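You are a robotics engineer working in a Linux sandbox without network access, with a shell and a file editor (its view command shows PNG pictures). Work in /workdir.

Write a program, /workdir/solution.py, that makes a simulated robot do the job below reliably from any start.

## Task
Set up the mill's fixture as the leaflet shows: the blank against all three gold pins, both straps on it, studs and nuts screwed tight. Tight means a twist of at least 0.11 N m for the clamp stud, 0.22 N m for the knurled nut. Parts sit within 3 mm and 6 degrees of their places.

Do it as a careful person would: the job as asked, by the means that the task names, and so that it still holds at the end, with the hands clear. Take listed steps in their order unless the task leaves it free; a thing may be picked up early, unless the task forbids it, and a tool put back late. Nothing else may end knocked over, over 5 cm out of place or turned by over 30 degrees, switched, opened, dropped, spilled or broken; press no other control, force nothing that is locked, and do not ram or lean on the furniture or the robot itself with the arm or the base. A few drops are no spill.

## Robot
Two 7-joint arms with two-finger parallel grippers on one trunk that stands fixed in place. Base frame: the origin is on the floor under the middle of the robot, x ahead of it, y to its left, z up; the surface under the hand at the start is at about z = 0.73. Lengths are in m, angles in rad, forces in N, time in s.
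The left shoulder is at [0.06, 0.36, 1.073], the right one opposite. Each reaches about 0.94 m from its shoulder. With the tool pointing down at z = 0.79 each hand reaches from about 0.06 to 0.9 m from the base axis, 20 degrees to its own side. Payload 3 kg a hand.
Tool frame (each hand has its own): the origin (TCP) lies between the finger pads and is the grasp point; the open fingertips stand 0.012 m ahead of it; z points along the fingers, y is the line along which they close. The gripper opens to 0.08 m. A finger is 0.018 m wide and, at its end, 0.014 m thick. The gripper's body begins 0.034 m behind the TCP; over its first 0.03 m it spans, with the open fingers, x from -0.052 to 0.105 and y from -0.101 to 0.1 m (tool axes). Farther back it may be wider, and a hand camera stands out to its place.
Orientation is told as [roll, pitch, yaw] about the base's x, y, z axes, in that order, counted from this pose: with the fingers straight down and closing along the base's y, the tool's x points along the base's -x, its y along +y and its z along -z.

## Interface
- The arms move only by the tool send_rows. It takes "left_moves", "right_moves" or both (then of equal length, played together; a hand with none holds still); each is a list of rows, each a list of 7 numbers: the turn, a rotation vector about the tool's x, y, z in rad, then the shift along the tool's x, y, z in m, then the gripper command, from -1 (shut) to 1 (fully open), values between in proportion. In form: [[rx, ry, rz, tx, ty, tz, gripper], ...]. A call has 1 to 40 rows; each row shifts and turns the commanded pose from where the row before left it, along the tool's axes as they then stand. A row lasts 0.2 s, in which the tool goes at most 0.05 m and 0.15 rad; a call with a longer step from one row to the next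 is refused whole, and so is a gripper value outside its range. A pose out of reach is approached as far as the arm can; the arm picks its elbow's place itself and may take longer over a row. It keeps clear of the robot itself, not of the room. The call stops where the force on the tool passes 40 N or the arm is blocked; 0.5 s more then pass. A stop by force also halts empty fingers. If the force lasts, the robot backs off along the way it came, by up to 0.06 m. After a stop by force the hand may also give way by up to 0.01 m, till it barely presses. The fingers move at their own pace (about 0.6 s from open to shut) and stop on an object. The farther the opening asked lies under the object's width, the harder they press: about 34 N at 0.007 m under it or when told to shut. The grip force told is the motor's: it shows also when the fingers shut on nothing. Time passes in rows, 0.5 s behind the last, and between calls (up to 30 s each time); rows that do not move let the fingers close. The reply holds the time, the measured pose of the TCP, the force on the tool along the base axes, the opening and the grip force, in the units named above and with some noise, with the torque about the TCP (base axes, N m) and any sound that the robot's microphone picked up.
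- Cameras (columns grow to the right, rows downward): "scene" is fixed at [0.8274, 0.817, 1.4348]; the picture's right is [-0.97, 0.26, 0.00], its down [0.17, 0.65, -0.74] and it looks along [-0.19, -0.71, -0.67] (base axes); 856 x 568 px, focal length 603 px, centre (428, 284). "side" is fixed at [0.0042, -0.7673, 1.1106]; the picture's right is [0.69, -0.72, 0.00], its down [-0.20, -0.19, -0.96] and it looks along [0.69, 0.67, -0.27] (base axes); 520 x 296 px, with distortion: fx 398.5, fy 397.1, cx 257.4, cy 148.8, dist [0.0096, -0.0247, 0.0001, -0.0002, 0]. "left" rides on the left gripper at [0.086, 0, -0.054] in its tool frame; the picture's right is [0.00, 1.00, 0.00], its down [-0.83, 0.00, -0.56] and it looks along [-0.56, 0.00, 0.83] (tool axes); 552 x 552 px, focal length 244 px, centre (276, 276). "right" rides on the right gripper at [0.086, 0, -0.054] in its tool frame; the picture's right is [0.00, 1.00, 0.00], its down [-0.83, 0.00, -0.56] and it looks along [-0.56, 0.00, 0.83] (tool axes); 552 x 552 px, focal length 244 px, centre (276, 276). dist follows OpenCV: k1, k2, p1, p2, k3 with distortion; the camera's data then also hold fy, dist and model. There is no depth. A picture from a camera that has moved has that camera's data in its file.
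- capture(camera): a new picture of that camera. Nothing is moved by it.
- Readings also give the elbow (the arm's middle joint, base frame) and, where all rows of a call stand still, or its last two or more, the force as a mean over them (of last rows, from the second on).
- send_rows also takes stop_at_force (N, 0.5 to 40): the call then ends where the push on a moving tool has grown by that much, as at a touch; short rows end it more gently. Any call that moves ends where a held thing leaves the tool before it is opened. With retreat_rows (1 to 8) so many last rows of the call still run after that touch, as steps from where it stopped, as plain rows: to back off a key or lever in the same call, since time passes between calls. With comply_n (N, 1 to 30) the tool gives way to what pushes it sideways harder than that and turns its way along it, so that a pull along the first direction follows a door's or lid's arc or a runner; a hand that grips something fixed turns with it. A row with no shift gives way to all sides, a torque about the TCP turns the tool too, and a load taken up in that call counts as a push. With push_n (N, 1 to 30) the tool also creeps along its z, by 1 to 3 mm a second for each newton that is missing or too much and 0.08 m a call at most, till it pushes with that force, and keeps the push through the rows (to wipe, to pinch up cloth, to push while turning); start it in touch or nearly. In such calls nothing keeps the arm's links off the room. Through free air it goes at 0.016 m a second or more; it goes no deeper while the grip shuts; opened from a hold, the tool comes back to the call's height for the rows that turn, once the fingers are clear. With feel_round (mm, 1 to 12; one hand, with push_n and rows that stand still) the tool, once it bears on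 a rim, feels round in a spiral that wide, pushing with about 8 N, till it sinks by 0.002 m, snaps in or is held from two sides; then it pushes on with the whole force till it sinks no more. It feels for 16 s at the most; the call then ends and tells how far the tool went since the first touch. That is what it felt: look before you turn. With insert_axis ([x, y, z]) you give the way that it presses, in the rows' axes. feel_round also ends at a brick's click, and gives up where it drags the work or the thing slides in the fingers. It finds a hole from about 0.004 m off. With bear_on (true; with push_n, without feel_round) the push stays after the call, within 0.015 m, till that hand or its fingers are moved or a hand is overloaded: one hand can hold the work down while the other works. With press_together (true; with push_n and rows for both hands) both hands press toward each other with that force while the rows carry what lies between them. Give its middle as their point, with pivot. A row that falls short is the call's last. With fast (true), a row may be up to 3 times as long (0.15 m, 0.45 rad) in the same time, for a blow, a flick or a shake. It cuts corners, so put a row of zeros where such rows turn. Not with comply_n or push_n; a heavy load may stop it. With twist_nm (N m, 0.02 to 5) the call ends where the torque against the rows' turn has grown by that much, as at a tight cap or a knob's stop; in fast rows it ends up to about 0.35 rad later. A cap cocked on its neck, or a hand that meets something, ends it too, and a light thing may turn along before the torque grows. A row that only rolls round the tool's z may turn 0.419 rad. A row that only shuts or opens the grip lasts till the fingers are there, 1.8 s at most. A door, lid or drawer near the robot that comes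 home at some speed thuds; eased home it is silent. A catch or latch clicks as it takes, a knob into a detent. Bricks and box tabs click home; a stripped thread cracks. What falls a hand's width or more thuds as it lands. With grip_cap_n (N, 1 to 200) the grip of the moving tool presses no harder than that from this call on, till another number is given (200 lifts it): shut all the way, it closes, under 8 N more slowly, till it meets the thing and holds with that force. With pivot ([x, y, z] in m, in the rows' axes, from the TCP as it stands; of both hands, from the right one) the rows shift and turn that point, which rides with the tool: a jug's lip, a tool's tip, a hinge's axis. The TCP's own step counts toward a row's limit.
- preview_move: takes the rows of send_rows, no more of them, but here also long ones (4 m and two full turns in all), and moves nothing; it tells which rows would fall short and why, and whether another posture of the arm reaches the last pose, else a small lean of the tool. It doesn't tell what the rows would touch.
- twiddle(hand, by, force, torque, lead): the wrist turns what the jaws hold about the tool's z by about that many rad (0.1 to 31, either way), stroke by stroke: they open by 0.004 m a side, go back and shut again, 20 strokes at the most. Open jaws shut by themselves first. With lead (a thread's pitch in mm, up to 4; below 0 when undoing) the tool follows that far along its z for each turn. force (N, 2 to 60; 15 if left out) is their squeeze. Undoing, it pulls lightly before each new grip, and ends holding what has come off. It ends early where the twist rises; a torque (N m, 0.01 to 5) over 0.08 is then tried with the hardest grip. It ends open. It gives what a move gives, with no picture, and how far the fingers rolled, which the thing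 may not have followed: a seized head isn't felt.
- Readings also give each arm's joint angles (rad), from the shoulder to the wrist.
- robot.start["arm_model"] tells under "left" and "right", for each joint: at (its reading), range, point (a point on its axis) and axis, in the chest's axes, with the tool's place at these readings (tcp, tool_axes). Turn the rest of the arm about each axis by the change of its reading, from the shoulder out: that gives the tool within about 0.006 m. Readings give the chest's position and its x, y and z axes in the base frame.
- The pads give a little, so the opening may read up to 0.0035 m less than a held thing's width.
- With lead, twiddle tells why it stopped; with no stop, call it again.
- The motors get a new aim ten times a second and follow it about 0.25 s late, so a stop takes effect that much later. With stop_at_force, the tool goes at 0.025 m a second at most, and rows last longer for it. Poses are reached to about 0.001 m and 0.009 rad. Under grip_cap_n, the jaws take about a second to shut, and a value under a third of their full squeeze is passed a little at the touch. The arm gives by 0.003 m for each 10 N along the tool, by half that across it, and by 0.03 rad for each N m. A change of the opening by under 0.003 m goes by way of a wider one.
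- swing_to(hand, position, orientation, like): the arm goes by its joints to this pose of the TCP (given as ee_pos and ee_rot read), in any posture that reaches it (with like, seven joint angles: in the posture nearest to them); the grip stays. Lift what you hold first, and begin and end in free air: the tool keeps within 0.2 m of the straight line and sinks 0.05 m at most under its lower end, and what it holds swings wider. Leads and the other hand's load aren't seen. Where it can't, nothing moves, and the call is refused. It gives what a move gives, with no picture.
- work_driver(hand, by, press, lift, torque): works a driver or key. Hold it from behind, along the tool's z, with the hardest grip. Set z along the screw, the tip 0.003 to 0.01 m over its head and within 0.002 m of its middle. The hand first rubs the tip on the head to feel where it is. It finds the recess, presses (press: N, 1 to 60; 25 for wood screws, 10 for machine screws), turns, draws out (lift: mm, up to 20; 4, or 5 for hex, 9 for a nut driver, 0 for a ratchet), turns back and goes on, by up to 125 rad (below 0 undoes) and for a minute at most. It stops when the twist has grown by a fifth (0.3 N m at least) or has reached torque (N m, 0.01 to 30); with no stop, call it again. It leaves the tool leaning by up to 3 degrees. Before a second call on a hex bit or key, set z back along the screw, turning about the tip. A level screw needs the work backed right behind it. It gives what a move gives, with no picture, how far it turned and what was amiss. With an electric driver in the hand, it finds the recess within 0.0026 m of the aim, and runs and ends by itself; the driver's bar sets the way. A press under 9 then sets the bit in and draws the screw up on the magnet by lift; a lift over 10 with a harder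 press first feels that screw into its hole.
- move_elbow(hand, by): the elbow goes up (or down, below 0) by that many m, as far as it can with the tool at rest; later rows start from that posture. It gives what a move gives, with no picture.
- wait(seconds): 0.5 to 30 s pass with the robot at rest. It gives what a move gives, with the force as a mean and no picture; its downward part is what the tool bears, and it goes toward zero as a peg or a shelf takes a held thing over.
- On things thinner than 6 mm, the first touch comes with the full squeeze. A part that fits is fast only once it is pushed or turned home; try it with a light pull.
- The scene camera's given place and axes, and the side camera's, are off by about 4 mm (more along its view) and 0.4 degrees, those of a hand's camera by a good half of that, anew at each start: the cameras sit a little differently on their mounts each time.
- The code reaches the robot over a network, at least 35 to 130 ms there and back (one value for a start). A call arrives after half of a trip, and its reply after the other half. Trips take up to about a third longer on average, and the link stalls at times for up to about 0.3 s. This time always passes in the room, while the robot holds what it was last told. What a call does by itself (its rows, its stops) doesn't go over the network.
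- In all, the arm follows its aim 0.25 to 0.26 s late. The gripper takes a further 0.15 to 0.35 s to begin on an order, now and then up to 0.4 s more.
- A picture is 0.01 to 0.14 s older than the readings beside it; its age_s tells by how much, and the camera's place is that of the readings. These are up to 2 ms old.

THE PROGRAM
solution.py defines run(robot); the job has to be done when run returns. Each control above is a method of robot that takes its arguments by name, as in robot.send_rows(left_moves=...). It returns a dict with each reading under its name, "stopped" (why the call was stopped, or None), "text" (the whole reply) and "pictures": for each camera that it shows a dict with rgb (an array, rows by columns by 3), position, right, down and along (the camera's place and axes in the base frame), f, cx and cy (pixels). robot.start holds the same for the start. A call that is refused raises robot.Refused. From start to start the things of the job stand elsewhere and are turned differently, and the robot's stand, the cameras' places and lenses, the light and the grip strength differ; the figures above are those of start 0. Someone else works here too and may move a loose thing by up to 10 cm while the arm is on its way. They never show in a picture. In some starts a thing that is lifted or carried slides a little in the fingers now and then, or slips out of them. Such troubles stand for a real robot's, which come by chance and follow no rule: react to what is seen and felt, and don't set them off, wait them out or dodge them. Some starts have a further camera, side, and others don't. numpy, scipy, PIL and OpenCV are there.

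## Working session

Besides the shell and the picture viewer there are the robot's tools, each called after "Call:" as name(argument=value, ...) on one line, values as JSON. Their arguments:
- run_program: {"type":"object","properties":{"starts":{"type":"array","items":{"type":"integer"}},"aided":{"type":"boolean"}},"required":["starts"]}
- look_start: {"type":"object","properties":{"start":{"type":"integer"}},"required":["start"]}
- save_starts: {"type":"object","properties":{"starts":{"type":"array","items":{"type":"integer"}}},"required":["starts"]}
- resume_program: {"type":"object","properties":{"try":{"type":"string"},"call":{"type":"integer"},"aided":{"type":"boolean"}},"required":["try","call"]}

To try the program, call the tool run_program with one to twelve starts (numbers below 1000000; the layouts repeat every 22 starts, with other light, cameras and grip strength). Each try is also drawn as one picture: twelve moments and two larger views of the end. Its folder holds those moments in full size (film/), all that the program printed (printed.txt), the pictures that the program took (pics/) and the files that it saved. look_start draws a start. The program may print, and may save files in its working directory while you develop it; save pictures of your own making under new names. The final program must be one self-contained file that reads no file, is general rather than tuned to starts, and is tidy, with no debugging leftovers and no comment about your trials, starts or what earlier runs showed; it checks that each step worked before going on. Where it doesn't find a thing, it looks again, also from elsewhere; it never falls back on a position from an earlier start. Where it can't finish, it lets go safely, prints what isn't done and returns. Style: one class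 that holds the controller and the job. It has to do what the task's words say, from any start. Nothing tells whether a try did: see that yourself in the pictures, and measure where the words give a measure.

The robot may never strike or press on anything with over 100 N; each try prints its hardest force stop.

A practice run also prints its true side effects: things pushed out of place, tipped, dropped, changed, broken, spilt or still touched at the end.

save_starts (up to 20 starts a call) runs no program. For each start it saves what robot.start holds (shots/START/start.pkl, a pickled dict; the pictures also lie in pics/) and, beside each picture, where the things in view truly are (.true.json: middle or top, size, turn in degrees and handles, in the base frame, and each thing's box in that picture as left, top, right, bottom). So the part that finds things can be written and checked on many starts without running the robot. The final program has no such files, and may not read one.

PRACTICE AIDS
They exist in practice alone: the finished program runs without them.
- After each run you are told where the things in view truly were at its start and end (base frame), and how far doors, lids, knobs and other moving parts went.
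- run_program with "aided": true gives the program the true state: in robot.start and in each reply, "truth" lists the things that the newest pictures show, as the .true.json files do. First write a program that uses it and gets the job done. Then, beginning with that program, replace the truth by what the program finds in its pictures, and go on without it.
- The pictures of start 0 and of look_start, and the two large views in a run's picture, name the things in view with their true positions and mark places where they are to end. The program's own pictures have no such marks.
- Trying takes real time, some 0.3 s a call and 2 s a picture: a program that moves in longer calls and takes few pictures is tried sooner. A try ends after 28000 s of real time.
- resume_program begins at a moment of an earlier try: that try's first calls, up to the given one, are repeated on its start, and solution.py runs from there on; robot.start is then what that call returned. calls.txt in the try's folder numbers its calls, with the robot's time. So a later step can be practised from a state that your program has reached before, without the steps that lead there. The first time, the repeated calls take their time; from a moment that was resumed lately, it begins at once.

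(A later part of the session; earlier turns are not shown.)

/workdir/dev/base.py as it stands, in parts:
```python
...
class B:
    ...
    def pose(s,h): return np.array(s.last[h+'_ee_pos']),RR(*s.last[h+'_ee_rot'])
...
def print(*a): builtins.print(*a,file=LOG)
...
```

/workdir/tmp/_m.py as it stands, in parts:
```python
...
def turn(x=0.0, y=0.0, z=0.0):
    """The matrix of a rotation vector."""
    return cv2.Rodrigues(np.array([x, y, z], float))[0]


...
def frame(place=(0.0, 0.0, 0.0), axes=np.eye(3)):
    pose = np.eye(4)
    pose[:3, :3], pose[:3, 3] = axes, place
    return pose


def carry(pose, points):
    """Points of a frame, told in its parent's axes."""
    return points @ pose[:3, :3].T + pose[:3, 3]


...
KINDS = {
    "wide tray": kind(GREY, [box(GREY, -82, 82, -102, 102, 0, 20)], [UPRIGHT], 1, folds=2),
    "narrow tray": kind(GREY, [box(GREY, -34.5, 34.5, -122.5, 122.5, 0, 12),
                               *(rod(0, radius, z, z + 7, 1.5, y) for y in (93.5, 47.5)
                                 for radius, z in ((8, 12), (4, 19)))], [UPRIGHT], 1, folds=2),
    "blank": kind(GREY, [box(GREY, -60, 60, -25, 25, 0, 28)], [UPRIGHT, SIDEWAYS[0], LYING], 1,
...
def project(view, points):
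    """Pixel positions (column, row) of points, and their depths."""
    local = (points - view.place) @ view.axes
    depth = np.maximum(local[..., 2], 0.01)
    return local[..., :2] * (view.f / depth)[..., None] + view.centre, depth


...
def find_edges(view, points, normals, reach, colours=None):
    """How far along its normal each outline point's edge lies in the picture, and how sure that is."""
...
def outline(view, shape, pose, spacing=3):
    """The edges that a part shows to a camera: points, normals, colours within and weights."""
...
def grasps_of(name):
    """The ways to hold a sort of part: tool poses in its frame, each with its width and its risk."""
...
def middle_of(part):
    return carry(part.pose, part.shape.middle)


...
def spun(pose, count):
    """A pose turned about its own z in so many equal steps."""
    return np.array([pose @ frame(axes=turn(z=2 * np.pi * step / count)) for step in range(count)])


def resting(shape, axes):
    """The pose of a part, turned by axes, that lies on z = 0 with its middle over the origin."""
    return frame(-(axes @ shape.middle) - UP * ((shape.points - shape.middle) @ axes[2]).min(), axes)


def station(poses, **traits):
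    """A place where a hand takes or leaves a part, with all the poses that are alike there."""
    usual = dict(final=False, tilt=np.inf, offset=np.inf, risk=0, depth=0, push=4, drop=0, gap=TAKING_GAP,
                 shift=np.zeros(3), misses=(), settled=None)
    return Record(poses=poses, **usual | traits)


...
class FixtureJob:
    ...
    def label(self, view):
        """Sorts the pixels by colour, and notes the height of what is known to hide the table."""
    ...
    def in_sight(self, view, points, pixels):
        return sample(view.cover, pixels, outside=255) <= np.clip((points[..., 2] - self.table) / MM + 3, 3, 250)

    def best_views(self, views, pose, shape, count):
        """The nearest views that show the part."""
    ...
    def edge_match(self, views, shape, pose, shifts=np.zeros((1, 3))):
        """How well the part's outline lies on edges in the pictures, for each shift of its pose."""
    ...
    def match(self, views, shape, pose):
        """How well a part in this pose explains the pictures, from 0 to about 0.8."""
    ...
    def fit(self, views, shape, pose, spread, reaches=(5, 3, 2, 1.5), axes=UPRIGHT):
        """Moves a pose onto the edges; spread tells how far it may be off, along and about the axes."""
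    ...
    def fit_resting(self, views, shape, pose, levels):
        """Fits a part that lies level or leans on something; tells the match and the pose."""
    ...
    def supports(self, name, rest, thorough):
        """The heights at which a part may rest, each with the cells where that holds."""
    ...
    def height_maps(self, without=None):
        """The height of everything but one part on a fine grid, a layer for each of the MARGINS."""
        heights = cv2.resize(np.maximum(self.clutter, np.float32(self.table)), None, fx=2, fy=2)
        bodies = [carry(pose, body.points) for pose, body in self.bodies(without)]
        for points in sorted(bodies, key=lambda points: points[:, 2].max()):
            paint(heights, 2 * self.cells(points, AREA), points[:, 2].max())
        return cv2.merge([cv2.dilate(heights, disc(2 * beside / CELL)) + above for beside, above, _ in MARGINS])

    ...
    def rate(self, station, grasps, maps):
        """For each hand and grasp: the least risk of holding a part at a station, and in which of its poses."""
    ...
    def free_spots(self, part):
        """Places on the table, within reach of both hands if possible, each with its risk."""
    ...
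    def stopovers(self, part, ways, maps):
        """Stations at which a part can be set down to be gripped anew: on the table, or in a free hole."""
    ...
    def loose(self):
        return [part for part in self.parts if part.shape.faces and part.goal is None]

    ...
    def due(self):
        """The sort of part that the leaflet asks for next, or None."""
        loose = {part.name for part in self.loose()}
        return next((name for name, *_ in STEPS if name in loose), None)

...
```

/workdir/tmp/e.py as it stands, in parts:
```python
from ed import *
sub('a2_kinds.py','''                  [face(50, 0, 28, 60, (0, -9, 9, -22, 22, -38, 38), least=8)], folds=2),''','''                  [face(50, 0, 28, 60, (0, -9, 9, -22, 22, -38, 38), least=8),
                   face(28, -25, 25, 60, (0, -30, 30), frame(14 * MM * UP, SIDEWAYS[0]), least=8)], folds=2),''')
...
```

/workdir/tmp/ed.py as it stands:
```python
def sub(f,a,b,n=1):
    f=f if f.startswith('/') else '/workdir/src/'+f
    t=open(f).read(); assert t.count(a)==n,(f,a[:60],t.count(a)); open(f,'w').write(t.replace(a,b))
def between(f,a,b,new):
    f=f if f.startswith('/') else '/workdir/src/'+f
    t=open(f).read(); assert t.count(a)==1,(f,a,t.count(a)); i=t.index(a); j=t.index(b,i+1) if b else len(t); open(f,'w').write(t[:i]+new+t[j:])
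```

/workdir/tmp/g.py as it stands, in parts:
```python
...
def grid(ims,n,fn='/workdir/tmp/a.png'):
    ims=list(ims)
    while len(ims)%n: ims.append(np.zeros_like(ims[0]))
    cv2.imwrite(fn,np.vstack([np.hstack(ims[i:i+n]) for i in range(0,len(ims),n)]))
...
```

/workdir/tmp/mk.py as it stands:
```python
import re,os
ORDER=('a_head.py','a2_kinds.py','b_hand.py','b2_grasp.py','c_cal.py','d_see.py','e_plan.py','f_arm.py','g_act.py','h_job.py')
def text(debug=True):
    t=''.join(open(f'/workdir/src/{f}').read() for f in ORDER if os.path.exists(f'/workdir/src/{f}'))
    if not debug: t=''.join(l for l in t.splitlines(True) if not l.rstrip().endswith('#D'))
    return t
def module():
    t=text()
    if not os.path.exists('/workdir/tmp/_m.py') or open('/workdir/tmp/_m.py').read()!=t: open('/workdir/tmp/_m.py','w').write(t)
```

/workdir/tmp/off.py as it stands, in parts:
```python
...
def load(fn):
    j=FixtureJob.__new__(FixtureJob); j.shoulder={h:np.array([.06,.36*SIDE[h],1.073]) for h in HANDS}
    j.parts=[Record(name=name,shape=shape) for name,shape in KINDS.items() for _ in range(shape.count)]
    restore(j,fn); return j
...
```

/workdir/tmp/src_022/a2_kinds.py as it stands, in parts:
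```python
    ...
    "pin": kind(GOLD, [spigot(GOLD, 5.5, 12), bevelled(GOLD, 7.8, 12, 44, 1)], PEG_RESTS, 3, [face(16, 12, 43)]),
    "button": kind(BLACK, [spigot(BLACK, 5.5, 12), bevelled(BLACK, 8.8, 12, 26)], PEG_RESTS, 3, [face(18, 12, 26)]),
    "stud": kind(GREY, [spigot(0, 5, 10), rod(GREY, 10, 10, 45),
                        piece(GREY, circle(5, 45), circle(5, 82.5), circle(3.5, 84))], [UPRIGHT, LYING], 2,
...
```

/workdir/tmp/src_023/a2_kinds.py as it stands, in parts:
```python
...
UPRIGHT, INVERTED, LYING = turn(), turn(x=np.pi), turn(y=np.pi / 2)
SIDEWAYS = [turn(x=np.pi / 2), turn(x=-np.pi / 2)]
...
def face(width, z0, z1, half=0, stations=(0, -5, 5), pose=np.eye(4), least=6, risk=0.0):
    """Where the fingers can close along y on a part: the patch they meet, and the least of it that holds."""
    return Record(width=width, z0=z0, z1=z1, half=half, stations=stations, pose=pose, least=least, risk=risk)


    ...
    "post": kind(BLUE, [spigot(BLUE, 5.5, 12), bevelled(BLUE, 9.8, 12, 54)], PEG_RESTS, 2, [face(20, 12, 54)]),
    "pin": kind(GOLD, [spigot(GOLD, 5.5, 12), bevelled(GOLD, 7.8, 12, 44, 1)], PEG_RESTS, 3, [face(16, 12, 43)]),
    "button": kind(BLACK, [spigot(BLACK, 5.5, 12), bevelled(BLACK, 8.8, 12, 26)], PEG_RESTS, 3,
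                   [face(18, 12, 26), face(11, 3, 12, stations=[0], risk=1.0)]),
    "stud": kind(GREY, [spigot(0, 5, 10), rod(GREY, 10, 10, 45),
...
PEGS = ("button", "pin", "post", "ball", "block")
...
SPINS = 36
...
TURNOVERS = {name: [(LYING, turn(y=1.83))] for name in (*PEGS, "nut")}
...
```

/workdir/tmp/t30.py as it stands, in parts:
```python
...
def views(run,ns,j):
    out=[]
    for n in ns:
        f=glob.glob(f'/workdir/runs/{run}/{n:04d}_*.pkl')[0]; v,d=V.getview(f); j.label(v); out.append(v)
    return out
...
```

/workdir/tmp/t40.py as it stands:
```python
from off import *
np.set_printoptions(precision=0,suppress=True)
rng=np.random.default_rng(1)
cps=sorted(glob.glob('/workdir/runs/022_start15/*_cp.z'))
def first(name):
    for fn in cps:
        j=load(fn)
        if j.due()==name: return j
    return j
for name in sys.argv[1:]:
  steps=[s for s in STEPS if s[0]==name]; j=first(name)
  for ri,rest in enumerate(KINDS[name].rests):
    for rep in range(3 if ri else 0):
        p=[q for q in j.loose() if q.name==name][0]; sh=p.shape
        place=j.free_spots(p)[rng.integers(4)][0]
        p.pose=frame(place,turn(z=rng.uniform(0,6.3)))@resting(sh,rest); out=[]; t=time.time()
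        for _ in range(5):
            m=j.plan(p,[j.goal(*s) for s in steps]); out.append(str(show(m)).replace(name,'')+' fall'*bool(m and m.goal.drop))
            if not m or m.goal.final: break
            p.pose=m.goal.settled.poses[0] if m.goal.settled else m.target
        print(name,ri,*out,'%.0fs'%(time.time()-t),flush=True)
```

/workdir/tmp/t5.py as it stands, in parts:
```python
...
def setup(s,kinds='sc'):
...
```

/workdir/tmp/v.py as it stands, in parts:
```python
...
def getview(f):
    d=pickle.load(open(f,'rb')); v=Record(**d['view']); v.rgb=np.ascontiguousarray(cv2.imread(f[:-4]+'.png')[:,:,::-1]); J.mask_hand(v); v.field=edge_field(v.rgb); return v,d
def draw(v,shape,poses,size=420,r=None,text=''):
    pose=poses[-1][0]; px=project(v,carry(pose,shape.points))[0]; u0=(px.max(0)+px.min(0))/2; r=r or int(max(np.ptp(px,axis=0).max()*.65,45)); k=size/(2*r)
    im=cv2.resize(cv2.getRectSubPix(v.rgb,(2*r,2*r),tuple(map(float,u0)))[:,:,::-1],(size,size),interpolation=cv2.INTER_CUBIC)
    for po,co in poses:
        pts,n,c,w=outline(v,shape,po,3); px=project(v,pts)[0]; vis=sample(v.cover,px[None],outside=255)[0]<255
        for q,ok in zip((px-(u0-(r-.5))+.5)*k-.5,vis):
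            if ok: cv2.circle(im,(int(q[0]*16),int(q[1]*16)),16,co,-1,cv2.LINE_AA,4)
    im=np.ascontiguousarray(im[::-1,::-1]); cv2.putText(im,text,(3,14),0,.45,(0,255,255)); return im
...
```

```bash
cd /workdir && W=200 tmp/L 023_start7 "MOVE button" | grep -v -E "^[0-9]+ [0-9.]+ (down|lifted|elbow|search)" | head -64
```

```text
163 355.6 MOVE button left relay risk 8.68 grasp 2.38 11 [9.36 0. 3.23] tilts [27.11 27. ] from [650.84 308.69 739.27] to [ 518.76 -196. 739.28] shift [0. 0. 0.]
165 366.7 hover button score 0.68 moved [-0.74 -0.08 -0. ] 0.74
168 370.9 gripped 16.30 11 [-0.6, -0.5, 0.3] 34.80
176 386.0 inspect button [650.26 295.61 739.27] 0.04 -> 0.65 [650.07 295.53 739.25] tilt 90 strays []
176 386.0 MOVE button left relay risk 10.74 grasp 2.38 11 [9.36 0. 3.23] tilts [27.3 27. ] from [649.86 308.53 739.25] to [ 518.76 -196. 739.28] shift [0. 0. 0.]
178 396.9 hover button score 0.66 moved [-0.34 0.23 -0. ] 0.41
181 401.4 gripped 10.30 11 [0.8, -1.0, 0.6] 34.80
184 410.6 held button edges 0.09 0.61 shift [-6.98 0.01 10.86] turn 17.18 w 10.40 SLID
187 413.7 touch 3.08 [-0.19 -0.36] [-0.1, 0.4, 1.4]
196 435.7 inspect button [ 507.5 -202.5 739.28] 0.04 -> 0.75 [ 502.04 -205.25 743.48] tilt 180 strays []
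196 435.7 MOVE button left relay risk 7.78 grasp 2.27 11 [-5.52 0. 3.69] tilts [52. 23.15] from [ 502.04 -205.25 756.48] to [ 518.38 -196.22 745.47] shift [0. 0. 0.]
199 445.1 swung right [-0.39 -0.54 0. 2.66 0. 1.02 -0.39]
201 451.9 hover button score 0.75 moved [0.51 0.66 0. ] 0.83
204 456.3 gripped 16.20 11 [-0.7, 0.3, 0.5] 34.70
213 479.4 inspect button [ 502.54 -204.59 743.48] 0.04 -> 0.74 [ 501.48 -204.49 743.48] tilt 180 strays []
213 479.4 MOVE button left relay risk 7.79 grasp 2.27 11 [-5.52 0. 3.69] tilts [52. 23.15] from [ 501.48 -204.49 756.48] to [ 518.38 -196.22 745.47] shift [0. 0. 0.]
216 488.9 swung right [-0.4 -0.54 0. 2.66 0. 1.02 -0.39]
218 494.5 hover button score 0.72 moved [0.39 1.01 0. ] 1.08
221 498.7 gripped 16.30 11 [-1.0, 0.9, 0.1] 35.10
230 520.7 inspect button [ 501.88 -203.49 743.48] 0.04 -> 0.76 [ 502.01 -204.51 743.48] tilt 180 strays []
230 520.7 MOVE button right relay risk 7.91 grasp 2.27 11 [-5.52 0. 3.69] tilts [52. 23.15] from [ 502.01 -204.51 756.48] to [ 518.38 -196.22 745.47] shift [0. 0. 0.]
232 530.6 hover button score 0.67 moved [-0.97 0.06 0. ] 0.97
235 534.9 gripped 16.30 11 [0.4, 0.3, 0.1] 34.40
243 549.9 inspect button [ 501.04 -204.45 743.48] 0.04 -> 0.75 [ 501.31 -204.53 743.48] tilt 180 strays []
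243 549.9 MOVE button right relay risk 7.91 grasp 2.27 11 [-5.52 0. 3.69] tilts [52. 23.15] from [ 501.31 -204.53 756.48] to [ 518.38 -196.22 745.47] shift [0. 0. 0.]
245 559.2 hover button score 0.71 moved [-0.7 0.31 0. ] 0.77
255 577.1 inspect button [ 500.61 -204.22 743.48] 0.04 -> 0.75 [ 500.52 -204.41 743.48] tilt 180 strays []
255 577.1 MOVE button right relay risk 7.91 grasp 2.27 11 [-5.52 0. 3.69] tilts [52. 23.15] from [ 500.52 -204.41 756.48] to [ 518.38 -196.22 745.47] shift [0. 0. 0.]
257 585.3 hover button score 0.68 moved [0.25 0.29 0. ] 0.38
267 604.2 inspect button [ 500.77 -204.12 743.48] 0.04 -> 0.76 [ 500.63 -204.55 743.48] tilt 180 strays []
267 604.2 MOVE button right relay risk 7.91 grasp 2.27 11 [-5.52 0. 3.69] tilts [52. 23.15] from [ 500.63 -204.55 756.48] to [ 518.38 -196.22 745.47] shift [0. 0. 0.]
269 612.0 hover button score 0.75 moved [ 0.32 -0.14 0. ] 0.35
272 616.3 gripped 16.20 11 [0.1, -0.5, 0.5] 35.20
280 633.1 inspect button [ 500.95 -204.69 743.48] 0.04 -> 0.76 [ 500.34 -205.37 743.48] tilt 180 strays []
280 633.1 MOVE button right relay risk 7.92 grasp 2.27 11 [-5.52 0. 3.69] tilts [52. 23.15] from [ 500.34 -205.37 756.48] to [ 518.38 -196.22 745.47] shift [0. 0. 0.]
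282 640.6 hover button score 0.76 moved [0.13 0.13 0. ] 0.18
292 661.1 inspect button [ 500.47 -205.24 743.48] 0.04 -> 0.75 [ 500.12 -205.62 743.48] tilt 180 strays []
292 661.1 MOVE button left relay risk 8.62 grasp 2.47 11 [-6.46 0. -0.27] tilts [38. 37.15] from [ 500.12 -205.62 756.48] to [ 518.38 -196.22 745.47] shift [0. 0. 0.]
296 676.6 hover button score 0.79 moved [0.34 0.42 0. ] 0.54
299 680.9 gripped 9.80 11 [1.6, -0.3, 3.2] 34.70
303 688.0 held button edges 0.25 0.72 shift [ 5.83 -0.01 0.9 ] turn 6.73 w 9.80 SLID
306 691.3 touch 4.81 [-0.1 0.39] [-0.3, -0.1, -0.7]
315 714.8 inspect button [ 507.5 -202.5 742.13] 0.04 -> 0.78 [ 507.61 -201.38 739.26] tilt 90 strays []
315 714.8 MOVE button left relay risk 5.95 grasp 1.30 18 [-10.5 0. 20.5] tilts [3.32 0. ] from [ 518.73 -194.66 739.26] to [ 518.76 -196. 739.28] shift [0. 0. 0.]
319 730.3 hover button score 0.77 moved [ 0.49 0.7 -0. ] 0.87
322 734.6 gripped 16.30 18 [0.6, 0.5, -0.8] 35.00
325 738.1 held button edges 0.50 0.57 shift [ 0.47 -0.04 0.23] turn 0.25 w 16.30
328 740.9 touch 0.15 [0.35 0.21] [-0.2, 0.7, 0.2]
337 763.8 inspect button [ 507.5 -202.5 739.28] 0.04 -> 0.77 [ 506.97 -202.03 739.27] tilt 90 strays []
337 763.8 MOVE button left relay risk 5.92 grasp 1.30 18 [-10.5 0. 20.5] tilts [2.58 0. ] from [ 518.2 -195.5 739.27] to [ 518.76 -196. 739.28] shift [0. 0. 0.]
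341 779.0 hover button score 0.76 moved [ 1.07 0.65 -0. ] 1.33
344 783.6 gripped 16.60 18 [-0.1, 0.4, 0.9] 34.70
347 787.1 held button edges 0.58 0.60 shift [ 0.27 -0.03 0.19] turn 0.15 w 16.60
350 789.9 touch 0.26 [0.13 0.54] [0.5, 0.9, 0.5]
359 812.3 inspect button [ 507.5 -202.5 739.28] 0.04 -> 0.78 [ 506.71 -202.46 739.28] tilt 90 strays []
359 812.3 MOVE button left final risk 5.28 grasp 1.62 18 [-9.31 0. 26.02] tilts [52. 38.] from [ 517.96 -195.95 739.28] to [664.46 82.6 778.48] shift [0. 0. 0.]
364 827.6 hover button score 0.79 moved [ 0.18 0.08 -0. ] 0.31
367 832.0 gripped 16.70 18 [-0.6, 0.2, -0.1] 35.30
371 840.9 held button edges 0.56 0.65 shift [-0.15 -0.04 -0.45] turn 0.15 w 16.70
374 843.6 touch 4.85 [ 0.74 -0.55] [1.7, -0.8, -0.4]
377 847.5 placed button 1 edges [0.84 0.12 0.13] off [ 0.12 -0.17 -0.36] 0.00
377 847.5 MOVE button left final risk 0.63 grasp 0.38 18 [ 0. 0. 29.] tilts [0. 0.] from [500.93 542.69 730.48] to [678.46 178.2 778.48] shift [0. 0. 0.]
379 854.3 hover button score 0.85 moved [-0.35 0.25 -0. ] 0.43
382 858.6 gripped 16.80 18 [0.5, -0.1, -0.3] 35.10
```

```bash
cd /workdir/tmp && export OMP_NUM_THREADS=1 OPENBLAS_NUM_THREADS=1 && python - <<'E'
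from ed import *
sub('a2_kinds.py','''PEG_RESTS, 3,
                   [face(18, 12, 26), face(11, 3, 12, stations=[0], risk=1.0)]),
''','''PEG_RESTS, 3, [face(18, 12, 26)]),
''')
E
cat > t45.py <<'E'
from off import *
np.set_printoptions(precision=1,suppress=True,linewidth=200)
for fn in sorted(glob.glob('/workdir/runs/022_start15/*_cp.z')):
    j=load(fn)
    if j.due()=='button': break
p=[q for q in j.loose() if q.name=='button'][0]; sh=p.shape
place=j.free_spots(p)[0][0]; p.pose=frame(place)@resting(sh,INVERTED); maps=j.height_maps(p)
G=grasps_of('button')
r=j.rate(station(spun(p.pose,SPINS)),G,maps)[0].min(0)
st=[s for s in j.stopovers(p,TURNOVERS['button'],maps) if s.drop]
f=np.min([j.rate(s,G,maps)[0].min(0) for s in st],0)
for g,a,b in zip(G,r,f):
    if g.tilt>2: print(round(np.degrees(g.tilt)),g.pose[:3,3]*1000,round(g.risk,1),round(a,1),round(b,1))
E
python t45.py | head -50
```

```text
117 [ 0.   0.  20.5] 1.2 inf 2.2
117 [ 4.4  0.  17.2] 1.6 inf 0.8
117 [ 6.2  0.  15.8] 1.3 inf 0.8
117 [ 9.4  0.  14.2] 1.5 inf 0.8
117 [ 6.2  0.  18.8] 1.3 inf 0.8
117 [ 9.4  0.  15.7] 1.4 inf 0.8
117 [ 0.  0. 22.] 1.2 inf 2.2
117 [ 5.   0.  20.5] 1.6 inf 0.8
117 [ 9.4  0.  17.2] 1.3 inf 0.8
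117 [-5.   0.  20.5] 1.6 inf inf
117 [-1.4  0.  18.7] 1.5 inf inf
117 [ 1.2  0.  15.8] 1.6 inf 0.9
117 [ 4.4  0.  14.2] 1.6 inf 0.8
117 [ 1.2  0.  18.8] 1.5 inf 1.2
117 [ 4.4  0.  15.7] 1.6 inf 0.8
117 [-5.  0. 22.] 1.6 inf inf
117 [-1.4  0.  20.2] 1.6 inf inf
117 [ 8.6  0.  18.7] 1.6 inf 0.8
117 [11.2  0.  15.8] 2.1 inf 0.8
117 [11.2  0.  18.8] 2.1 inf 0.8
117 [ 5.  0. 22.] 1.6 inf 0.8
117 [ 8.6  0.  20.2] 1.7 inf 0.8
117 [ 0.   0.  20.5] 1.2 inf 2.3
117 [-4.4  0.  17.2] 1.6 inf 0.9
117 [-6.2  0.  15.8] 1.3 inf 0.9
117 [-9.4  0.  14.2] 1.5 inf 0.9
117 [-6.2  0.  18.8] 1.3 inf 0.9
117 [-9.4  0.  15.7] 1.4 inf 0.9
117 [ 0.  0. 22.] 1.2 inf 2.3
117 [-5.   0.  20.5] 1.6 inf 0.9
117 [-9.4  0.  17.2] 1.3 inf 0.9
117 [-8.6  0.  18.7] 1.6 inf 0.9
117 [-11.2   0.   15.8] 2.1 inf 0.9
117 [-11.2   0.   18.8] 2.1 inf 0.9
117 [-5.  0. 22.] 1.6 inf 0.9
117 [-8.6  0.  20.2] 1.7 inf 0.9
117 [ 5.   0.  20.5] 1.6 inf inf
117 [ 1.4  0.  18.7] 1.5 inf inf
117 [-1.2  0.  15.8] 1.6 inf 1.0
117 [-4.4  0.  14.2] 1.6 inf 0.9
117 [-1.2  0.  18.8] 1.5 inf 1.3
117 [-4.4  0.  15.7] 1.6 inf 0.9
117 [ 5.  0. 22.] 1.6 inf inf
117 [ 1.4  0.  20.2] 1.6 inf inf
128 [ 0.   0.  20.5] 1.2 inf inf
128 [ 3.3  0.  15.5] 1.6 inf 1.0
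128 [ 5.5  0.  14.7] 1.3 inf 0.9
128 [ 8.3  0.  12.5] 1.6 inf 0.9
128 [ 3.2  0.  18. ] 1.2 inf 1.0
128 [ 5.5  0.  16.2] 1.3 inf 0.9
```

```bash
cd /workdir/tmp && export OMP_NUM_THREADS=1 OPENBLAS_NUM_THREADS=1 && python t45.py | awk '$(NF-1)!="inf" && $1<180' | head -40
```

```text
142 [-6.5  0.  10.7] 1.6 1.6 inf
142 [-1.5  0.  10.7] 1.6 1.7 inf
```

```bash
cd /workdir/tmp && export OMP_NUM_THREADS=1 OPENBLAS_NUM_THREADS=1 && python - <<'E'
from ed import *
between('a2_kinds.py','TURNOVERS = {','HOVER =','''TURNOVERS = {**{name: [(LYING, turn(y=2.1))] for name in PEGS},
             "block": [(LYING, turn(y=1.83)), (SIDEWAYS[0], turn(x=2.0)), (INVERTED, None)],
             "nut": [(LYING, turn(y=1.83)), (UPRIGHT, UPRIGHT)],
             "strap": [(LYING, None), (INVERTED, None), (SIDEWAYS[1], None)],
             "stud": [(LYING, None)], "blank": [(LYING, None)], "washer": []}
''')
E
timeout 550 python t40.py button pin post block nut ball
```

```text
button 1 >RELAY:l 6.1/1.3 w18 t0/0 :l 3.2/1.6 w18 t52/38 fall 5s
button 1 >RELAY:l 6.6/1.3 w18 t27/27 :l 3.2/1.6 w18 t52/38 fall 4s
button 1 >RELAY:l 6.1/1.3 w18 t0/0 :l 3.2/1.6 w18 t52/38 fall 4s
button 2 >RELAY:l 8.7/1.6 w18 t38/22 fall :l 3.2/1.6 w18 t52/38 fall 5s
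button 2 >RELAY:l 8.7/1.6 w18 t38/22 fall :l 3.2/1.6 w18 t52/38 fall 4s
button 2 >RELAY:l 8.7/1.6 w18 t38/22 fall :l 3.2/1.6 w18 t52/38 fall 4s
pin 1 >RELAY:l 6.1/1.3 w16 t38/52 :l 0.3/0.3 w16 t10/10 5s
pin 1 >RELAY:l 6.2/1.3 w16 t0/0 >RELAY:r 3.4/1.4 w16 t30/60 :l 0.0/0.0 w16 t0/0 8s
pin 1 >RELAY:r 3.6/1.4 w16 t30/60 :l 0.0/0.0 w16 t0/0 4s
pin 2 >RELAY:l 7.2/1.3 w16 t52/8 fall >RELAY:r 3.4/1.4 w16 t30/60 :l 0.0/0.0 w16 t0/0 8s
pin 2 >RELAY:l 7.2/1.3 w16 t38/22 fall :l 3.5/1.7 w16 t45/45 8s
pin 2 >RELAY:l 7.2/1.3 w16 t52/8 fall >RELAY:r 3.4/1.4 w16 t30/60 :l 0.0/0.0 w16 t0/0 8s
post 1 :r 1.9/1.2 w20 t38/52 1s
post 1 :l 1.9/1.2 w20 t38/52 1s
post 1 >RELAY:r 4.4/1.3 w20 t15/15 :l 1.6/1.2 w20 t38/52 6s
post 2 >RELAY:l 5.3/1.2 w20 t38/22 fall :l 1.6/1.2 w20 t38/52 6s
post 2 >RELAY:r 5.4/1.2 w20 t38/22 fall :l 1.6/1.2 w20 t38/52 6s
post 2 >RELAY:l 5.2/1.2 w20 t38/22 fall :l 1.6/1.2 w20 t38/52 6s
block 1 >RELAY:r 6.8/1.3 w42 t30/30 >RELAY:r 3.9/1.7 w42 t52/38 :l 0.2/0.2 w42 t0/0 6s
block 1 None 9s
block 1 >RELAY:r 7.3/1.3 w42 t27/27 >RELAY:l 4.4/1.7 w42 t52/38 :l 0.2/0.2 w42 t0/0 6s
block 2 :l 2.4/1.6 w22 t60/30 1s
block 2 :l 2.4/1.6 w22 t60/30 1s
block 2 >RELAY:r 3.4/1.5 w22 t30/60 :l 0.2/0.2 w42 t0/0 1s
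block 3 >RELAY:l 8.7/1.3 w22 t0/0 >RELAY:l 5.8/1.4 w22 t52/38 :l 2.1/1.6 w22 t60/30 9s
block 3 >RELAY:l 8.3/1.3 w42 t38/27 fall >RELAY:r 4.0/1.7 w42 t52/38 :l 0.2/0.2 w42 t0/0 6s
block 3 >RELAY:l 5.9/1.4 w22 t52/38 :l 2.1/1.6 w22 t60/30 4s
nut 1 >RELAY:l 6.2/1.2 w34 t0/0 >RELAY:l 3.8/1.1 w34 t52/38 fall :l 0.0/0.0 w34 t0/0 3s
nut 1 >RELAY:r 3.9/1.1 w34 t52/38 fall :l 0.0/0.0 w34 t0/0 1s
nut 1 >RELAY:r 3.9/1.1 w34 t52/38 fall :l 0.0/0.0 w34 t0/0 1s
nut 2 >RELAY:l 9.1/1.6 w34 t38/37 fall >RELAY:l 3.9/1.1 w34 t52/38 fall :l 0.0/0.0 w34 t0/0 3s
nut 2 >RELAY:l 9.1/1.6 w34 t38/37 fall >RELAY:l 3.9/1.1 w34 t52/38 fall :l 0.0/0.0 w34 t0/0 3s
nut 2 >RELAY:l 9.1/1.6 w34 t38/37 fall >RELAY:l 3.9/1.1 w34 t52/38 fall :l 0.0/0.0 w34 t0/0 3s
nut 3 :l 0.4/0.0 w34 t34/0 0s
nut 3 :l 1.8/0.6 w34 t34/0 0s
nut 3 :l 1.6/0.6 w34 t34/0 0s
nut 4 >RELAY:l 3.8/1.1 w34 t28/38 fall :l 0.0/0.0 w34 t0/0 1s
nut 4 >RELAY:r 2.2/0.7 w34 t36/30 :l 0.0/0.0 w34 t0/0 0s
nut 4 >RELAY:r 2.0/0.5 w34 t46/20 :l 0.0/0.0 w34 t0/0 0s
ball 1 >RELAY:l 6.1/1.3 w18 t15/15 :r 3.3/1.6 w18 t30/60 fall 3s
ball 1 >RELAY:r 6.2/1.4 w18 t15/15 :r 3.3/1.6 w18 t30/60 fall 3s
ball 1 >RELAY:r 7.2/1.3 w18 t10/0 :r 3.6/1.6 w18 t30/60 fall 3s
```

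```bash
cd /workdir && W=200 tmp/L 023_start12 "MOVE strap" | grep -v -E "^[0-9]+ [0-9.]+ (down|lifted|elbow|search)" | head -34
```

```text
376 751.7 MOVE strap right final risk 0.90 grasp 0.71 30 [-16. 0. 17.] tilts [0. 0.] from [ 656.11 -468.04 730.53] to [714.79 -63.22 832.53] shift [0. 0. 0.]
378 761.5 hover strap score 0.81 moved [-0.25 0.83 0. ] 0.93
381 765.6 gripped 29.80 30 [0.3, -0.3, -0.2] 30.90
383 767.3 .. send_rows {} | stopped in row 3 (right hand): the held thing left the tool; the commanded pose is now the measured one
383 768.5 LOST strap
391 785.2 inspect strap [ 657.41 -465.03 760.53] 0.04 -> 0.82 [ 653.72 -470.28 737.53] tilt 180 strays []
391 785.2 MOVE strap right relay risk 9.42 grasp 1.91 30 [-16. 0. -3.5] tilts [0. 0.] from [ 653.72 -470.28 744.53] to [552.5 162.5 744.53] shift [0. 0. 0.]
393 794.0 hover strap score 0.78 moved [-1.16 1.71 -0. ] 2.09
396 798.3 gripped 29.70 30 [0.1, -0.1, 0.5] 30.90
398 800.0 .. send_rows {} | stopped in row 40 (right hand): the held thing left the tool; the commanded pose is now the measured one
398 809.1 LOST strap
407 830.8 inspect strap [552.79 162.95 760.53] 0.04 -> 0 None strays []
413 844.5 inspect strap [552.79 162.95 760.53] 0.16 -> 0.83 [547.7 92.65 737.53] tilt 180 strays []
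419 862.2 inspect strap [547.7 92.65 737.53] 0.04 -> 0.82 [547.58 92.74 737.53] tilt 0 strays []
419 862.2 MOVE strap right final risk 0.87 grasp 0.56 30 [ 1.22 0. 16.89] tilts [10. 10.] from [ 686.94 -333.52 730.53] to [714.79 -63.22 832.53] shift [0. 0. 0.]
422 871.8 hover strap score 0.73 moved [ 0.55 0.77 -0. ] 0.97
425 876.2 gripped 30.00 30 [-1.6, -1.3, 0.6] 30.60
428 883.2 held strap edges 0.62 0.67 shift [-0.19 0.08 0.47] turn 0.36 w 30.00
431 887.5 touch -1.48 [-0.17 0.26] [0.0, -0.5, -2.4]
434 891.4 placed strap 1 edges [0.77] off [ 0.69 0.72 -0. ] 0.10
434 891.4 MOVE strap left final risk 0.80 grasp 0.38 30 [ 0. 0. 17.5] tilts [0. 0.] from [547.58 92.74 730.53] to [714.95 122.78 832.53] shift [0. 0. 0.]
438 905.9 hover strap score 0.82 moved [ 0.11 -0.36 -0. ] 0.45
441 910.2 gripped 30.10 30 [0.1, -1.0, 0.2] 31.00
444 917.2 held strap edges 0.49 0.70 shift [-1.12 0.01 1.08] turn 0.17 w 30.10
447 921.5 touch 0.04 [ 1.64 -0.28] [0.4, -0.6, -3.1]
450 925.2 placed strap 1 edges [0.72] off [ 1.34 -0.19 -0. ] -0.04
450 925.2 MOVE washer right final risk 0.27 grasp 0.07 26 [0. 0. 9.5] tilts [0. 0.] from [ 780.26 -238.99 750.53] to [714.79 -63.22 846.53] shift [0. 0. 0.]
453 934.1 hover washer score 0.63 moved [0.16 0.82 0. ] 0.84
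456 938.5 gripped 24.70 26 [0.5, -0.3, 0.3] 30.90
459 944.0 held washer edges 0.52 0.57 shift [-0.17 -0.03 -0.3 ] turn 0.15 w 24.70
462 947.0 touch 6.90 [0.36 0.66] [-0.6, 0.9, 0.8]
465 950.9 placed washer 1 edges [ 0.68 0.43 -0.04] off [0.08 0.06 0.93] -0.00
465 950.9 MOVE washer right final risk 0.49 grasp 0.28 26 [-1.22 0. 9.39] tilts [10. 10.] from [ 779.76 -193.5 750.53] to [714.95 122.78 846.53] shift [0. 0. 0.]
467 954.5 hover washer score 0.55 moved [0.85 1.22 0. ] 1.49
```

```bash
cd /workdir && ls runs/023_start12 | grep -E "^0(38[4-9]|39[0-3]|41[0-9])" ; cat tmp/v.py; sed -n 1,200p dev/dbg.py | head -90
```

```text
0387_survey.pkl
0387_survey.png
0389_survey.pkl
0389_survey.png
0391_cp.z
0391_survey.pkl
0391_survey.png
0393_hover_strap.pkl
0393_hover_strap.png
0411_survey.pkl
0411_survey.png
0413_survey.pkl
0413_survey.png
0415_survey.pkl
0415_survey.png
0417_survey.pkl
0417_survey.png
0419_cp.z
0419_survey.pkl
0419_survey.png
"""v.py file.pkl ... : overlays prior (red) and fitted (green) outlines"""
import sys,pickle,cv2,numpy as np; sys.path.insert(0,'/workdir/tmp')
import mk; mk.module()
from _m import *
import g
J=FixtureJob.__new__(FixtureJob)
def getview(f):
    d=pickle.load(open(f,'rb')); v=Record(**d['view']); v.rgb=np.ascontiguousarray(cv2.imread(f[:-4]+'.png')[:,:,::-1]); J.mask_hand(v); v.field=edge_field(v.rgb); return v,d
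def draw(v,shape,poses,size=420,r=None,text=''):
    pose=poses[-1][0]; px=project(v,carry(pose,shape.points))[0]; u0=(px.max(0)+px.min(0))/2; r=r or int(max(np.ptp(px,axis=0).max()*.65,45)); k=size/(2*r)
    im=cv2.resize(cv2.getRectSubPix(v.rgb,(2*r,2*r),tuple(map(float,u0)))[:,:,::-1],(size,size),interpolation=cv2.INTER_CUBIC)
    for po,co in poses:
        pts,n,c,w=outline(v,shape,po,3); px=project(v,pts)[0]; vis=sample(v.cover,px[None],outside=255)[0]<255
        for q,ok in zip((px-(u0-(r-.5))+.5)*k-.5,vis):
            if ok: cv2.circle(im,(int(q[0]*16),int(q[1]*16)),16,co,-1,cv2.LINE_AA,4)
    im=np.ascontiguousarray(im[::-1,::-1]); cv2.putText(im,text,(3,14),0,.45,(0,255,255)); return im
if __name__=='__main__':
    ims=[]; n=len(sys.argv)-1; size=420 if n<=8 else 300
    for f in sys.argv[1:]:
        f=f[:-4]+'.pkl'; v,d=getview(f); t=f.split('start')[-1][:-4]
        if 'pose' in d: ims.append(draw(v,KINDS[d['name_']],[(d['prior'],(0,0,255)),(d['pose'],(0,255,0))],size,text=t))
        else:
            im=cv2.resize(v.rgb[::-1,::-1,::-1],(size,size),interpolation=cv2.INTER_AREA); cv2.putText(im,t,(3,14),0,.45,(0,255,255)); ims.append(im)
    g.grid(ims,min(n,4 if n<=8 else 6))
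import numpy as np, cv2, os, time, pickle
_S={'f':None,'job':None,'n':0}
np.set_printoptions(suppress=True,precision=2,linewidth=200)
def log(*a):
    j=_S['job']
    if j is None: return
    if _S['f'] is None: _S['f']=open('log.txt','w',buffering=1); _S['t0']=time.time()
    print('%4d %6.1f %5.0f %4.0f'%(_S['n'],j.state['clock'],time.time()-_S['t0'],time.process_time()),*[('%.2f'%x if isinstance(x,(float,np.floating)) else x) for x in a],file=_S['f'])
class Counted:
    def __init__(s,r): s.r=r; s.start=r.start; s.Refused=r.Refused
    def __getattr__(s,k):
        f=getattr(s.r,k)
        def g(**kw):
            _S['n']+=1; r=f(**kw)
            if r.get('stopped') or 'ound' in r.get('text','') and k!='capture':
                log('   ..',k,{a:b for a,b in kw.items() if 'moves' not in a},'|',' '.join(l for l in r['text'].split('\n') if not l.startswith(('left_','right_','chest','clock','left joints','right joints')))[:500])
            return r
        return g
def attach(j):
    _S['job']=j; j.robot=Counted(j.robot)
def keep(name,**k):
    pickle.dump(k,open('%04d_%s.pkl'%(_S['n'],name),'wb'))
def keep_view(name,v,**k):
    cv2.imwrite('%04d_%s.png'%(_S['n'],name),v.rgb[:,:,::-1])
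    keep(name,view={a:b for a,b in vars(v).items() if a not in('rgb','cover','labels','field')},**k)
FIELDS=('aim','doubt','opening','mount','plate','gains','table','fixture','active','bench','covered','clutter')
def checkpoint(j,name='cp'):
    import zlib
    d={k:getattr(j,k) for k in FIELDS}; d['parts']=[{k:v for k,v in vars(p).items() if k!='shape'} for p in j.parts]
    open('%04d_%s.z'%(_S['n'],name),'wb').write(zlib.compress(pickle.dumps(d)))
def restore(j,fn):
    import zlib
    d=pickle.loads(zlib.decompress(open(fn,'rb').read()))
    for p,q in zip(j.parts,d.pop('parts')): vars(p).update(q|{'misses':q['misses'] if isinstance(q.get('misses'),list) else []})
    vars(j).update(d); _S['n']=int(os.path.basename(fn)[:4])
def describe(p):
    if p.pose is None: return [None]
    return [(p.pose[:3,:3]@p.shape.middle+p.pose[:3,3])*1000,'tilt %.0f'%np.degrees(np.arccos(np.clip(p.pose[2,2],-1,1)))]
def brief(j,h,tag=''):
    s=j.state; log(tag,'pos',np.array(s[h+'_ee_pos'])*1000,'q7 %.2f'%s[h+'_joint angles'][6],'F',s[h+'_ft_force'],'T',s[h+'_wrist_torque'],'w %.1f'%(s[h+'_width']*1000),'grip',s[h+'_finger_force'],s['stopped'])
def resumed(j):
    import zlib
    if j.state['clock']>1:
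        def far(fn):
            d=pickle.loads(zlib.decompress(open(fn,'rb').read()))
            return sum(np.abs(d['aim'][h]-j.tool(h)).sum() for h in ('left','right'))
        fn=min(open('/workdir/dev/resume.txt').read().split(),key=far)
        restore(j,fn); j.get_bearings=lambda:None; log('resumed',fn)
```

```bash
cd /workdir/tmp && export OMP_NUM_THREADS=1 OPENBLAS_NUM_THREADS=1 && cat > t46.py <<'E'
from off import *
import v as V, g
np.set_printoptions(precision=2,suppress=True,linewidth=200)
R='/workdir/runs/023_start12/'
ims=[]
for cp,vs in (('0391',('0387','0389','0391')),('0419',('0415','0417','0419'))):
    j=load(R+cp+'_cp.z'); views=[V.getview(R+n+'_survey.pkl')[0] for n in vs]
    for v in views: j.label(v)
    sh=KINDS['strap']; p=min((q for q in j.parts if q.name=='strap'),key=lambda q:np.linalg.norm(middle_of(q)-views[1].place))
    m=middle_of(p)
    for fl in (turn(),turn(z=np.pi),turn(x=np.pi),turn(y=np.pi)):
        ax=p.pose[:3,:3]@fl; pose=frame(m-ax@sh.middle,ax)
        s,q=j.fit_resting(views,sh,pose,j.supports('strap',UPRIGHT,True)); print(cp,q[2,2].round(),round(s,3),[round(j.edge_match([v],sh,q)[0],2) for v in views])
    for v in views: ims.append(V.draw(v,sh,[(p.pose,(0,255,0))],400))
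g.grid(ims,3)
E
python t46.py
```

```text
0391 -1.0 0.823 [np.float64(0.79), np.float64(0.83), np.float64(0.85)]
0391 -1.0 0.822 [np.float64(0.79), np.float64(0.83), np.float64(0.85)]
0391 1.0 0.807 [np.float64(0.82), np.float64(0.78), np.float64(0.82)]
0391 1.0 0.0 [np.float64(0.8), np.float64(0.77), np.float64(0.79)]
0419 1.0 0.0 [np.float64(0.84), np.float64(0.79), np.float64(0.83)]
0419 1.0 0.0 [np.float64(0.69), np.float64(0.74), np.float64(0.71)]
0419 -1.0 0.0 [np.float64(0.72), np.float64(0.83), np.float64(0.77)]
0419 -1.0 0.0 [np.float64(0.73), np.float64(0.82), np.float64(0.81)]
```

View /workdir/tmp/a.png

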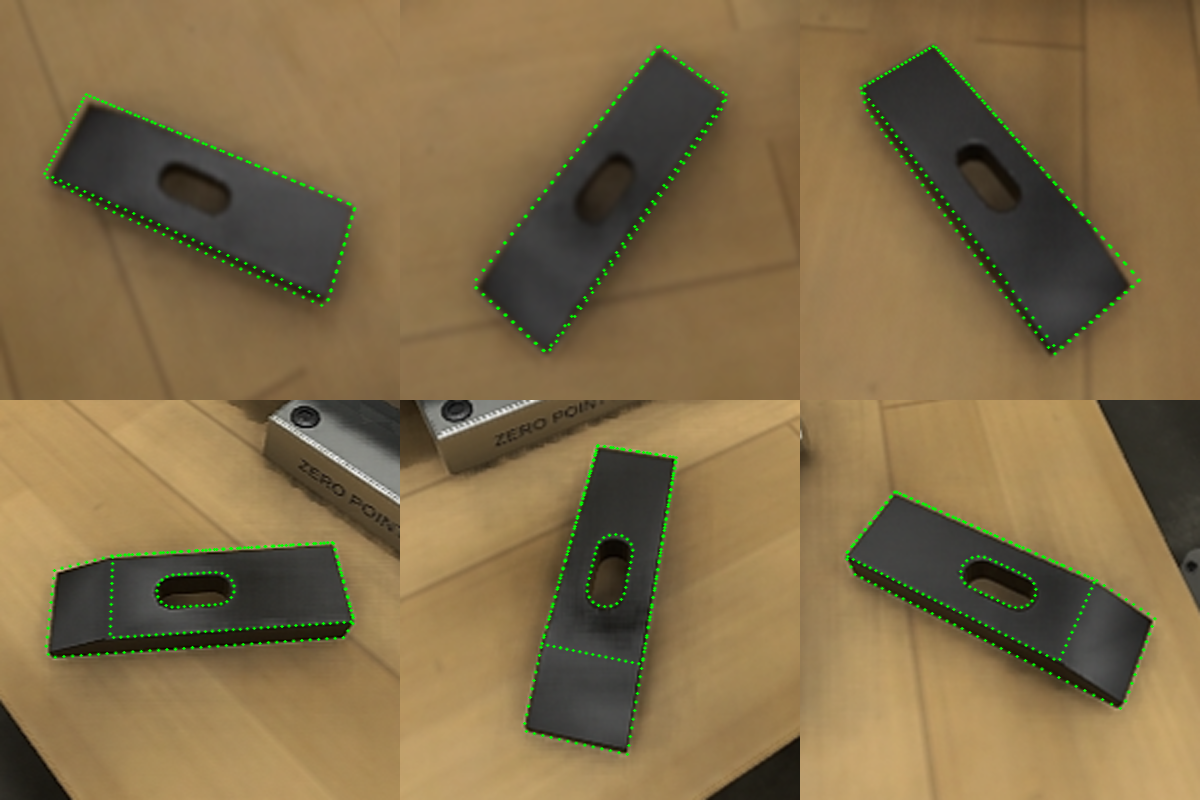

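```bash
cd /workdir/tmp && cat t5.py | head -60; ls *.pkl | head -80 | tr '\n' ' '; ls ../runs | tr '\n' ' '
```

```text
import sys,time; from ds import *
import mk; mk.module()
from _m import *
cv2.setNumThreads(1)
np.set_printoptions(suppress=True,precision=1,linewidth=200)
cal=pickle.load(open('cal.pkl','rb'))
NM={'rest button':'button','locating pin':'pin','datum ball':'ball','setting block':'block','flat blank':'blank','heel post':'post','toe strap':'strap','thick washer':'washer','clamp stud':'stud'}
def setup(s,kinds='sc'):
    j=FixtureJob.__new__(FixtureJob); j.shoulder={h:np.array([.06,.36*SIDE[h],1.073]) for h in HANDS}; j.mount,j.plate=cal[s]; j.gains={}; j.debug={}
    j.plate={h:frame(P[:3,3],turn(z=rotvec(P[:3,:3])[2])) for h,P in j.plate.items()}
    j.fixture=frame((j.plate['left'][:3,3]+j.plate['right'][:3,3])/2,j.plate['left'][:3,:3]); j.table=j.fixture[2,3]-PLATE_HEIGHT
    j.views=[]
    for h in HANDS:
        V=[j.make_view(h,c,r['last'][h+'_width']) for k in kinds for n in names(s,h,k) for c,r in [load(s,n)]]
        j.balance(h,V)
        for v in V: j.label(v)
        j.views+=V
    j.parts=[Record(name=n,shape=k,pose=None,score=0) for n,k in KINDS.items() for _ in range(k.count)]
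    return j
def report(j,s):
    out=[];used=set()
    for t in truth(s):
        k=NM[t['name']]; c=[p for p in j.parts if p.name==k and p.pose is not None]
        if not c: out.append(f'MISSING {k}'); continue
        p=min(c,key=lambda p:np.linalg.norm(carry(p.pose,p.shape.middle)-t['centre'])); e=(carry(p.pose,p.shape.middle)-t['centre'])*1000
        tilt=np.degrees(np.arccos(np.clip(p.pose[2,2],-1,1))); dy=0
        if p.shape.folds and t['tilt']<30: 
            per=360/p.shape.folds; dy=(np.degrees(np.arctan2(p.pose[1,0],p.pose[0,0]))-t['yaw']+per/2)%per-per/2
        if np.abs(e).max()>2.5 or abs(tilt-t['tilt'])>3 or abs(dy)>3: out.append(f"{k} e{e} tilt {tilt:.0f}/{t['tilt']} dyaw {dy:.0f} s{p.score:.2f}")
    return out
if __name__=='__main__':
  for s in map(int,sys.argv[1:]):
    t=time.time(); j=setup(s); t1=time.time(); j.map_table(j.views); j.search(j.parts,j.views); j.map_clutter(j.views)
    print(s,'%.1f %.1f'%(t1-t,time.time()-t1),' '.join(f"{k[:5]}{str(v[:KINDS[k].count]).replace('0.','').replace(' ','')}{'/%.2f'%v[KINDS[k].count] if len(v)>KINDS[k].count else ''}" for k,v in j.debug.items()))
    for l in report(j,s): print('     ',l)
    pickle.dump([(p.name,p.pose,p.score) for p in j.parts],open(f'found{s}.pkl','wb')); pickle.dump((j.bench,j.covered,j.clutter),open(f'maps{s}.pkl','wb'))
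cal.pkl col.pkl fails.pkl found0.pkl found1.pkl found10.pkl found11.pkl found12.pkl found13.pkl found14.pkl found15.pkl found16.pkl found17.pkl found18.pkl found19.pkl found2.pkl found20.pkl found21.pkl found3.pkl found4.pkl found5.pkl found6.pkl found7.pkl found8.pkl found9.pkl maps0.pkl maps1.pkl maps10.pkl maps11.pkl maps12.pkl maps13.pkl maps14.pkl maps15.pkl maps16.pkl maps17.pkl maps18.pkl maps19.pkl maps2.pkl maps20.pkl maps21.pkl maps3.pkl maps4.pkl maps5.pkl maps6.pkl maps7.pkl maps8.pkl maps9.pkl 003_start1 004_start0 005_start0 006_start9 007_start9 008_start9 009_start31 009_start53 009_start75 009_start9 010_start0 010_start1 010_start10 010_start11 010_start2 010_start3 010_start4 010_start5 010_start6 010_start7 010_start8 011_start12 011_start13 011_start14 011_start15 011_start16 011_start17 011_start18 011_start19 011_start20 011_start21 011_start9 012_start9 013_start9 014_start9 015_start9 016_start1 016_start18 016_start9 017_start18 018_start9 019_start0 019_start1 019_start18 019_start2 019_start3 019_start9 020_start0 021_start0 021_start1 021_start18 021_start2 021_start21 021_start3 021_start6 021_start7 022_start10 022_start11 022_start12 022_start13 022_start14 022_start15 022_start16 022_start17 022_start19 022_start4 022_start5 022_start8 023_start12 023_start13 023_start15 023_start18 023_start20 023_start22 023_start23 023_start24 023_start25 023_start28 023_start43 023_start7 
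```

```bash
cd /workdir/tmp && export OMP_NUM_THREADS=1 OPENBLAS_NUM_THREADS=1 && cat > t47.py <<'E'
from t5 import *
import v as V, off
np.set_printoptions(precision=2)
def snug(j,views,shape,pose,sig=.5):
    tot=n=0
    for view in views:
        points,normals,colours,weights=outline(view,shape,pose,2)
        gaps,sure=find_edges(view,points,normals,3,colours)
        w=(colours>0)*weights*j.in_sight(view,points[None],project(view,points[None])[0])[0]
        tot+=(w*sure/(1+(gaps/sig)**2)).sum(); n+=(w*sure).sum()
    return tot/max(n,1e-9)
def test(j,views,pose,tag):
    sh=KINDS['strap']; m=carry(pose,sh.middle); a=[];b=[]
    for fl in (turn(),turn(z=np.pi),turn(x=np.pi),turn(y=np.pi)):
        ax=pose[:3,:3]@fl; q=frame(m-ax@sh.middle,ax)
        q=j.fit(views,sh,q,(.01,.01,1e-5,1e-4,1e-4,.4),(3,2,1.5))
        a.append(j.match(views,sh,q)); b.append(snug(j,views,sh,q))
    a=np.array(a);b=np.array(b); print(tag,'match %.2f'%a[0],a[0]-a[1:],'snug %.2f'%b[0],b[0]-b[1:],flush=True); return np.r_[a[0]-a[1:],b[0]-b[1:]]
if __name__=='__main__':
  out=[]
  for s in range(22):
    j=setup(s)
    for n,p,sc in pickle.load(open(f'found{s}.pkl','rb')):
        if n=='strap': out.append(test(j,j.best_views(j.views,p,KINDS[n],4),p,s))
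  out=np.array(out); print(out.min(0),np.median(out,0))
  R='/workdir/runs/023_start12/'
  for cp,vs in (('0391',('0387','0389','0391')),('0419',('0415','0417','0419'))):
    j=off.load(R+cp+'_cp.z'); views=[V.getview(R+n+'_survey.pkl')[0] for n in vs]
    for v in views: j.label(v)
    p=min((q for q in j.parts if q.name=='strap'),key=lambda q:np.linalg.norm(middle_of(q)-views[1].place))
    test(j,views,p.pose,cp)
E
timeout 570 python t47.py | tail -24
```

```text
11 match 0.80 [0.16 0.11 0.17] snug 0.62 [ 0.01 -0.    0.01]
12 match 0.81 [0.09 0.03 0.02] snug 0.53 [0.06 0.01 0.03]
12 match 0.81 [0.1  0.01 0.01] snug 0.59 [ 0.09 -0.    0.02]
13 match 0.82 [0.11 0.03 0.03] snug 0.50 [ 0.04 -0.02  0.01]
13 match 0.80 [0.14 0.11 0.08] snug 0.39 [ 0.03 -0.   -0.01]
14 match 0.84 [0.1  0.03 0.03] snug 0.55 [ 0.08 -0.02  0.02]
14 match 0.83 [0.13 0.09 0.11] snug 0.62 [0.08 0.03 0.06]
15 match 0.80 [0.1  0.05 0.06] snug 0.54 [0.08 0.   0.06]
15 match 0.72 [ 0.06 -0.01 -0.01] snug 0.46 [ 0.01 -0.   -0.01]
16 match 0.83 [0.08 0.01 0.02] snug 0.62 [0.12 0.03 0.03]
16 match 0.81 [0.13 0.08 0.08] snug 0.65 [0.1  0.03 0.06]
17 match 0.80 [0.13 0.02 0.01] snug 0.61 [0.07 0.07 0.04]
17 match 0.78 [0.13 0.08 0.05] snug 0.59 [-0.01  0.01  0.  ]
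18 match 0.82 [0.13 0.04 0.01] snug 0.68 [0.09 0.08 0.05]
18 match 0.80 [0.09 0.01 0.01] snug 0.58 [0.11 0.02 0.05]
19 match 0.78 [0.1  0.07 0.04] snug 0.56 [0.08 0.08 0.03]
19 match 0.74 [0.11 0.07 0.08] snug 0.64 [0.08 0.05 0.05]
20 match 0.85 [0.11 0.07 0.05] snug 0.60 [0.1  0.   0.06]
20 match 0.80 [ 0.08 -0.   -0.02] snug 0.60 [0.06 0.02 0.02]
21 match 0.84 [0.11 0.02 0.04] snug 0.57 [ 0.08 -0.    0.01]
21 match 0.82 [0.15 0.1  0.09] snug 0.56 [ 0.1  -0.    0.06]
[ 0.05 -0.01 -0.02 -0.01 -0.02 -0.02] [0.11 0.05 0.04 0.08 0.02 0.03]
0391 match 0.82 [0.   0.02 0.08] snug 0.70 [ 0.03 -0.04  0.09]
0419 match 0.77 [0.15 0.05 0.05] snug 0.55 [0.   0.01 0.03]
```

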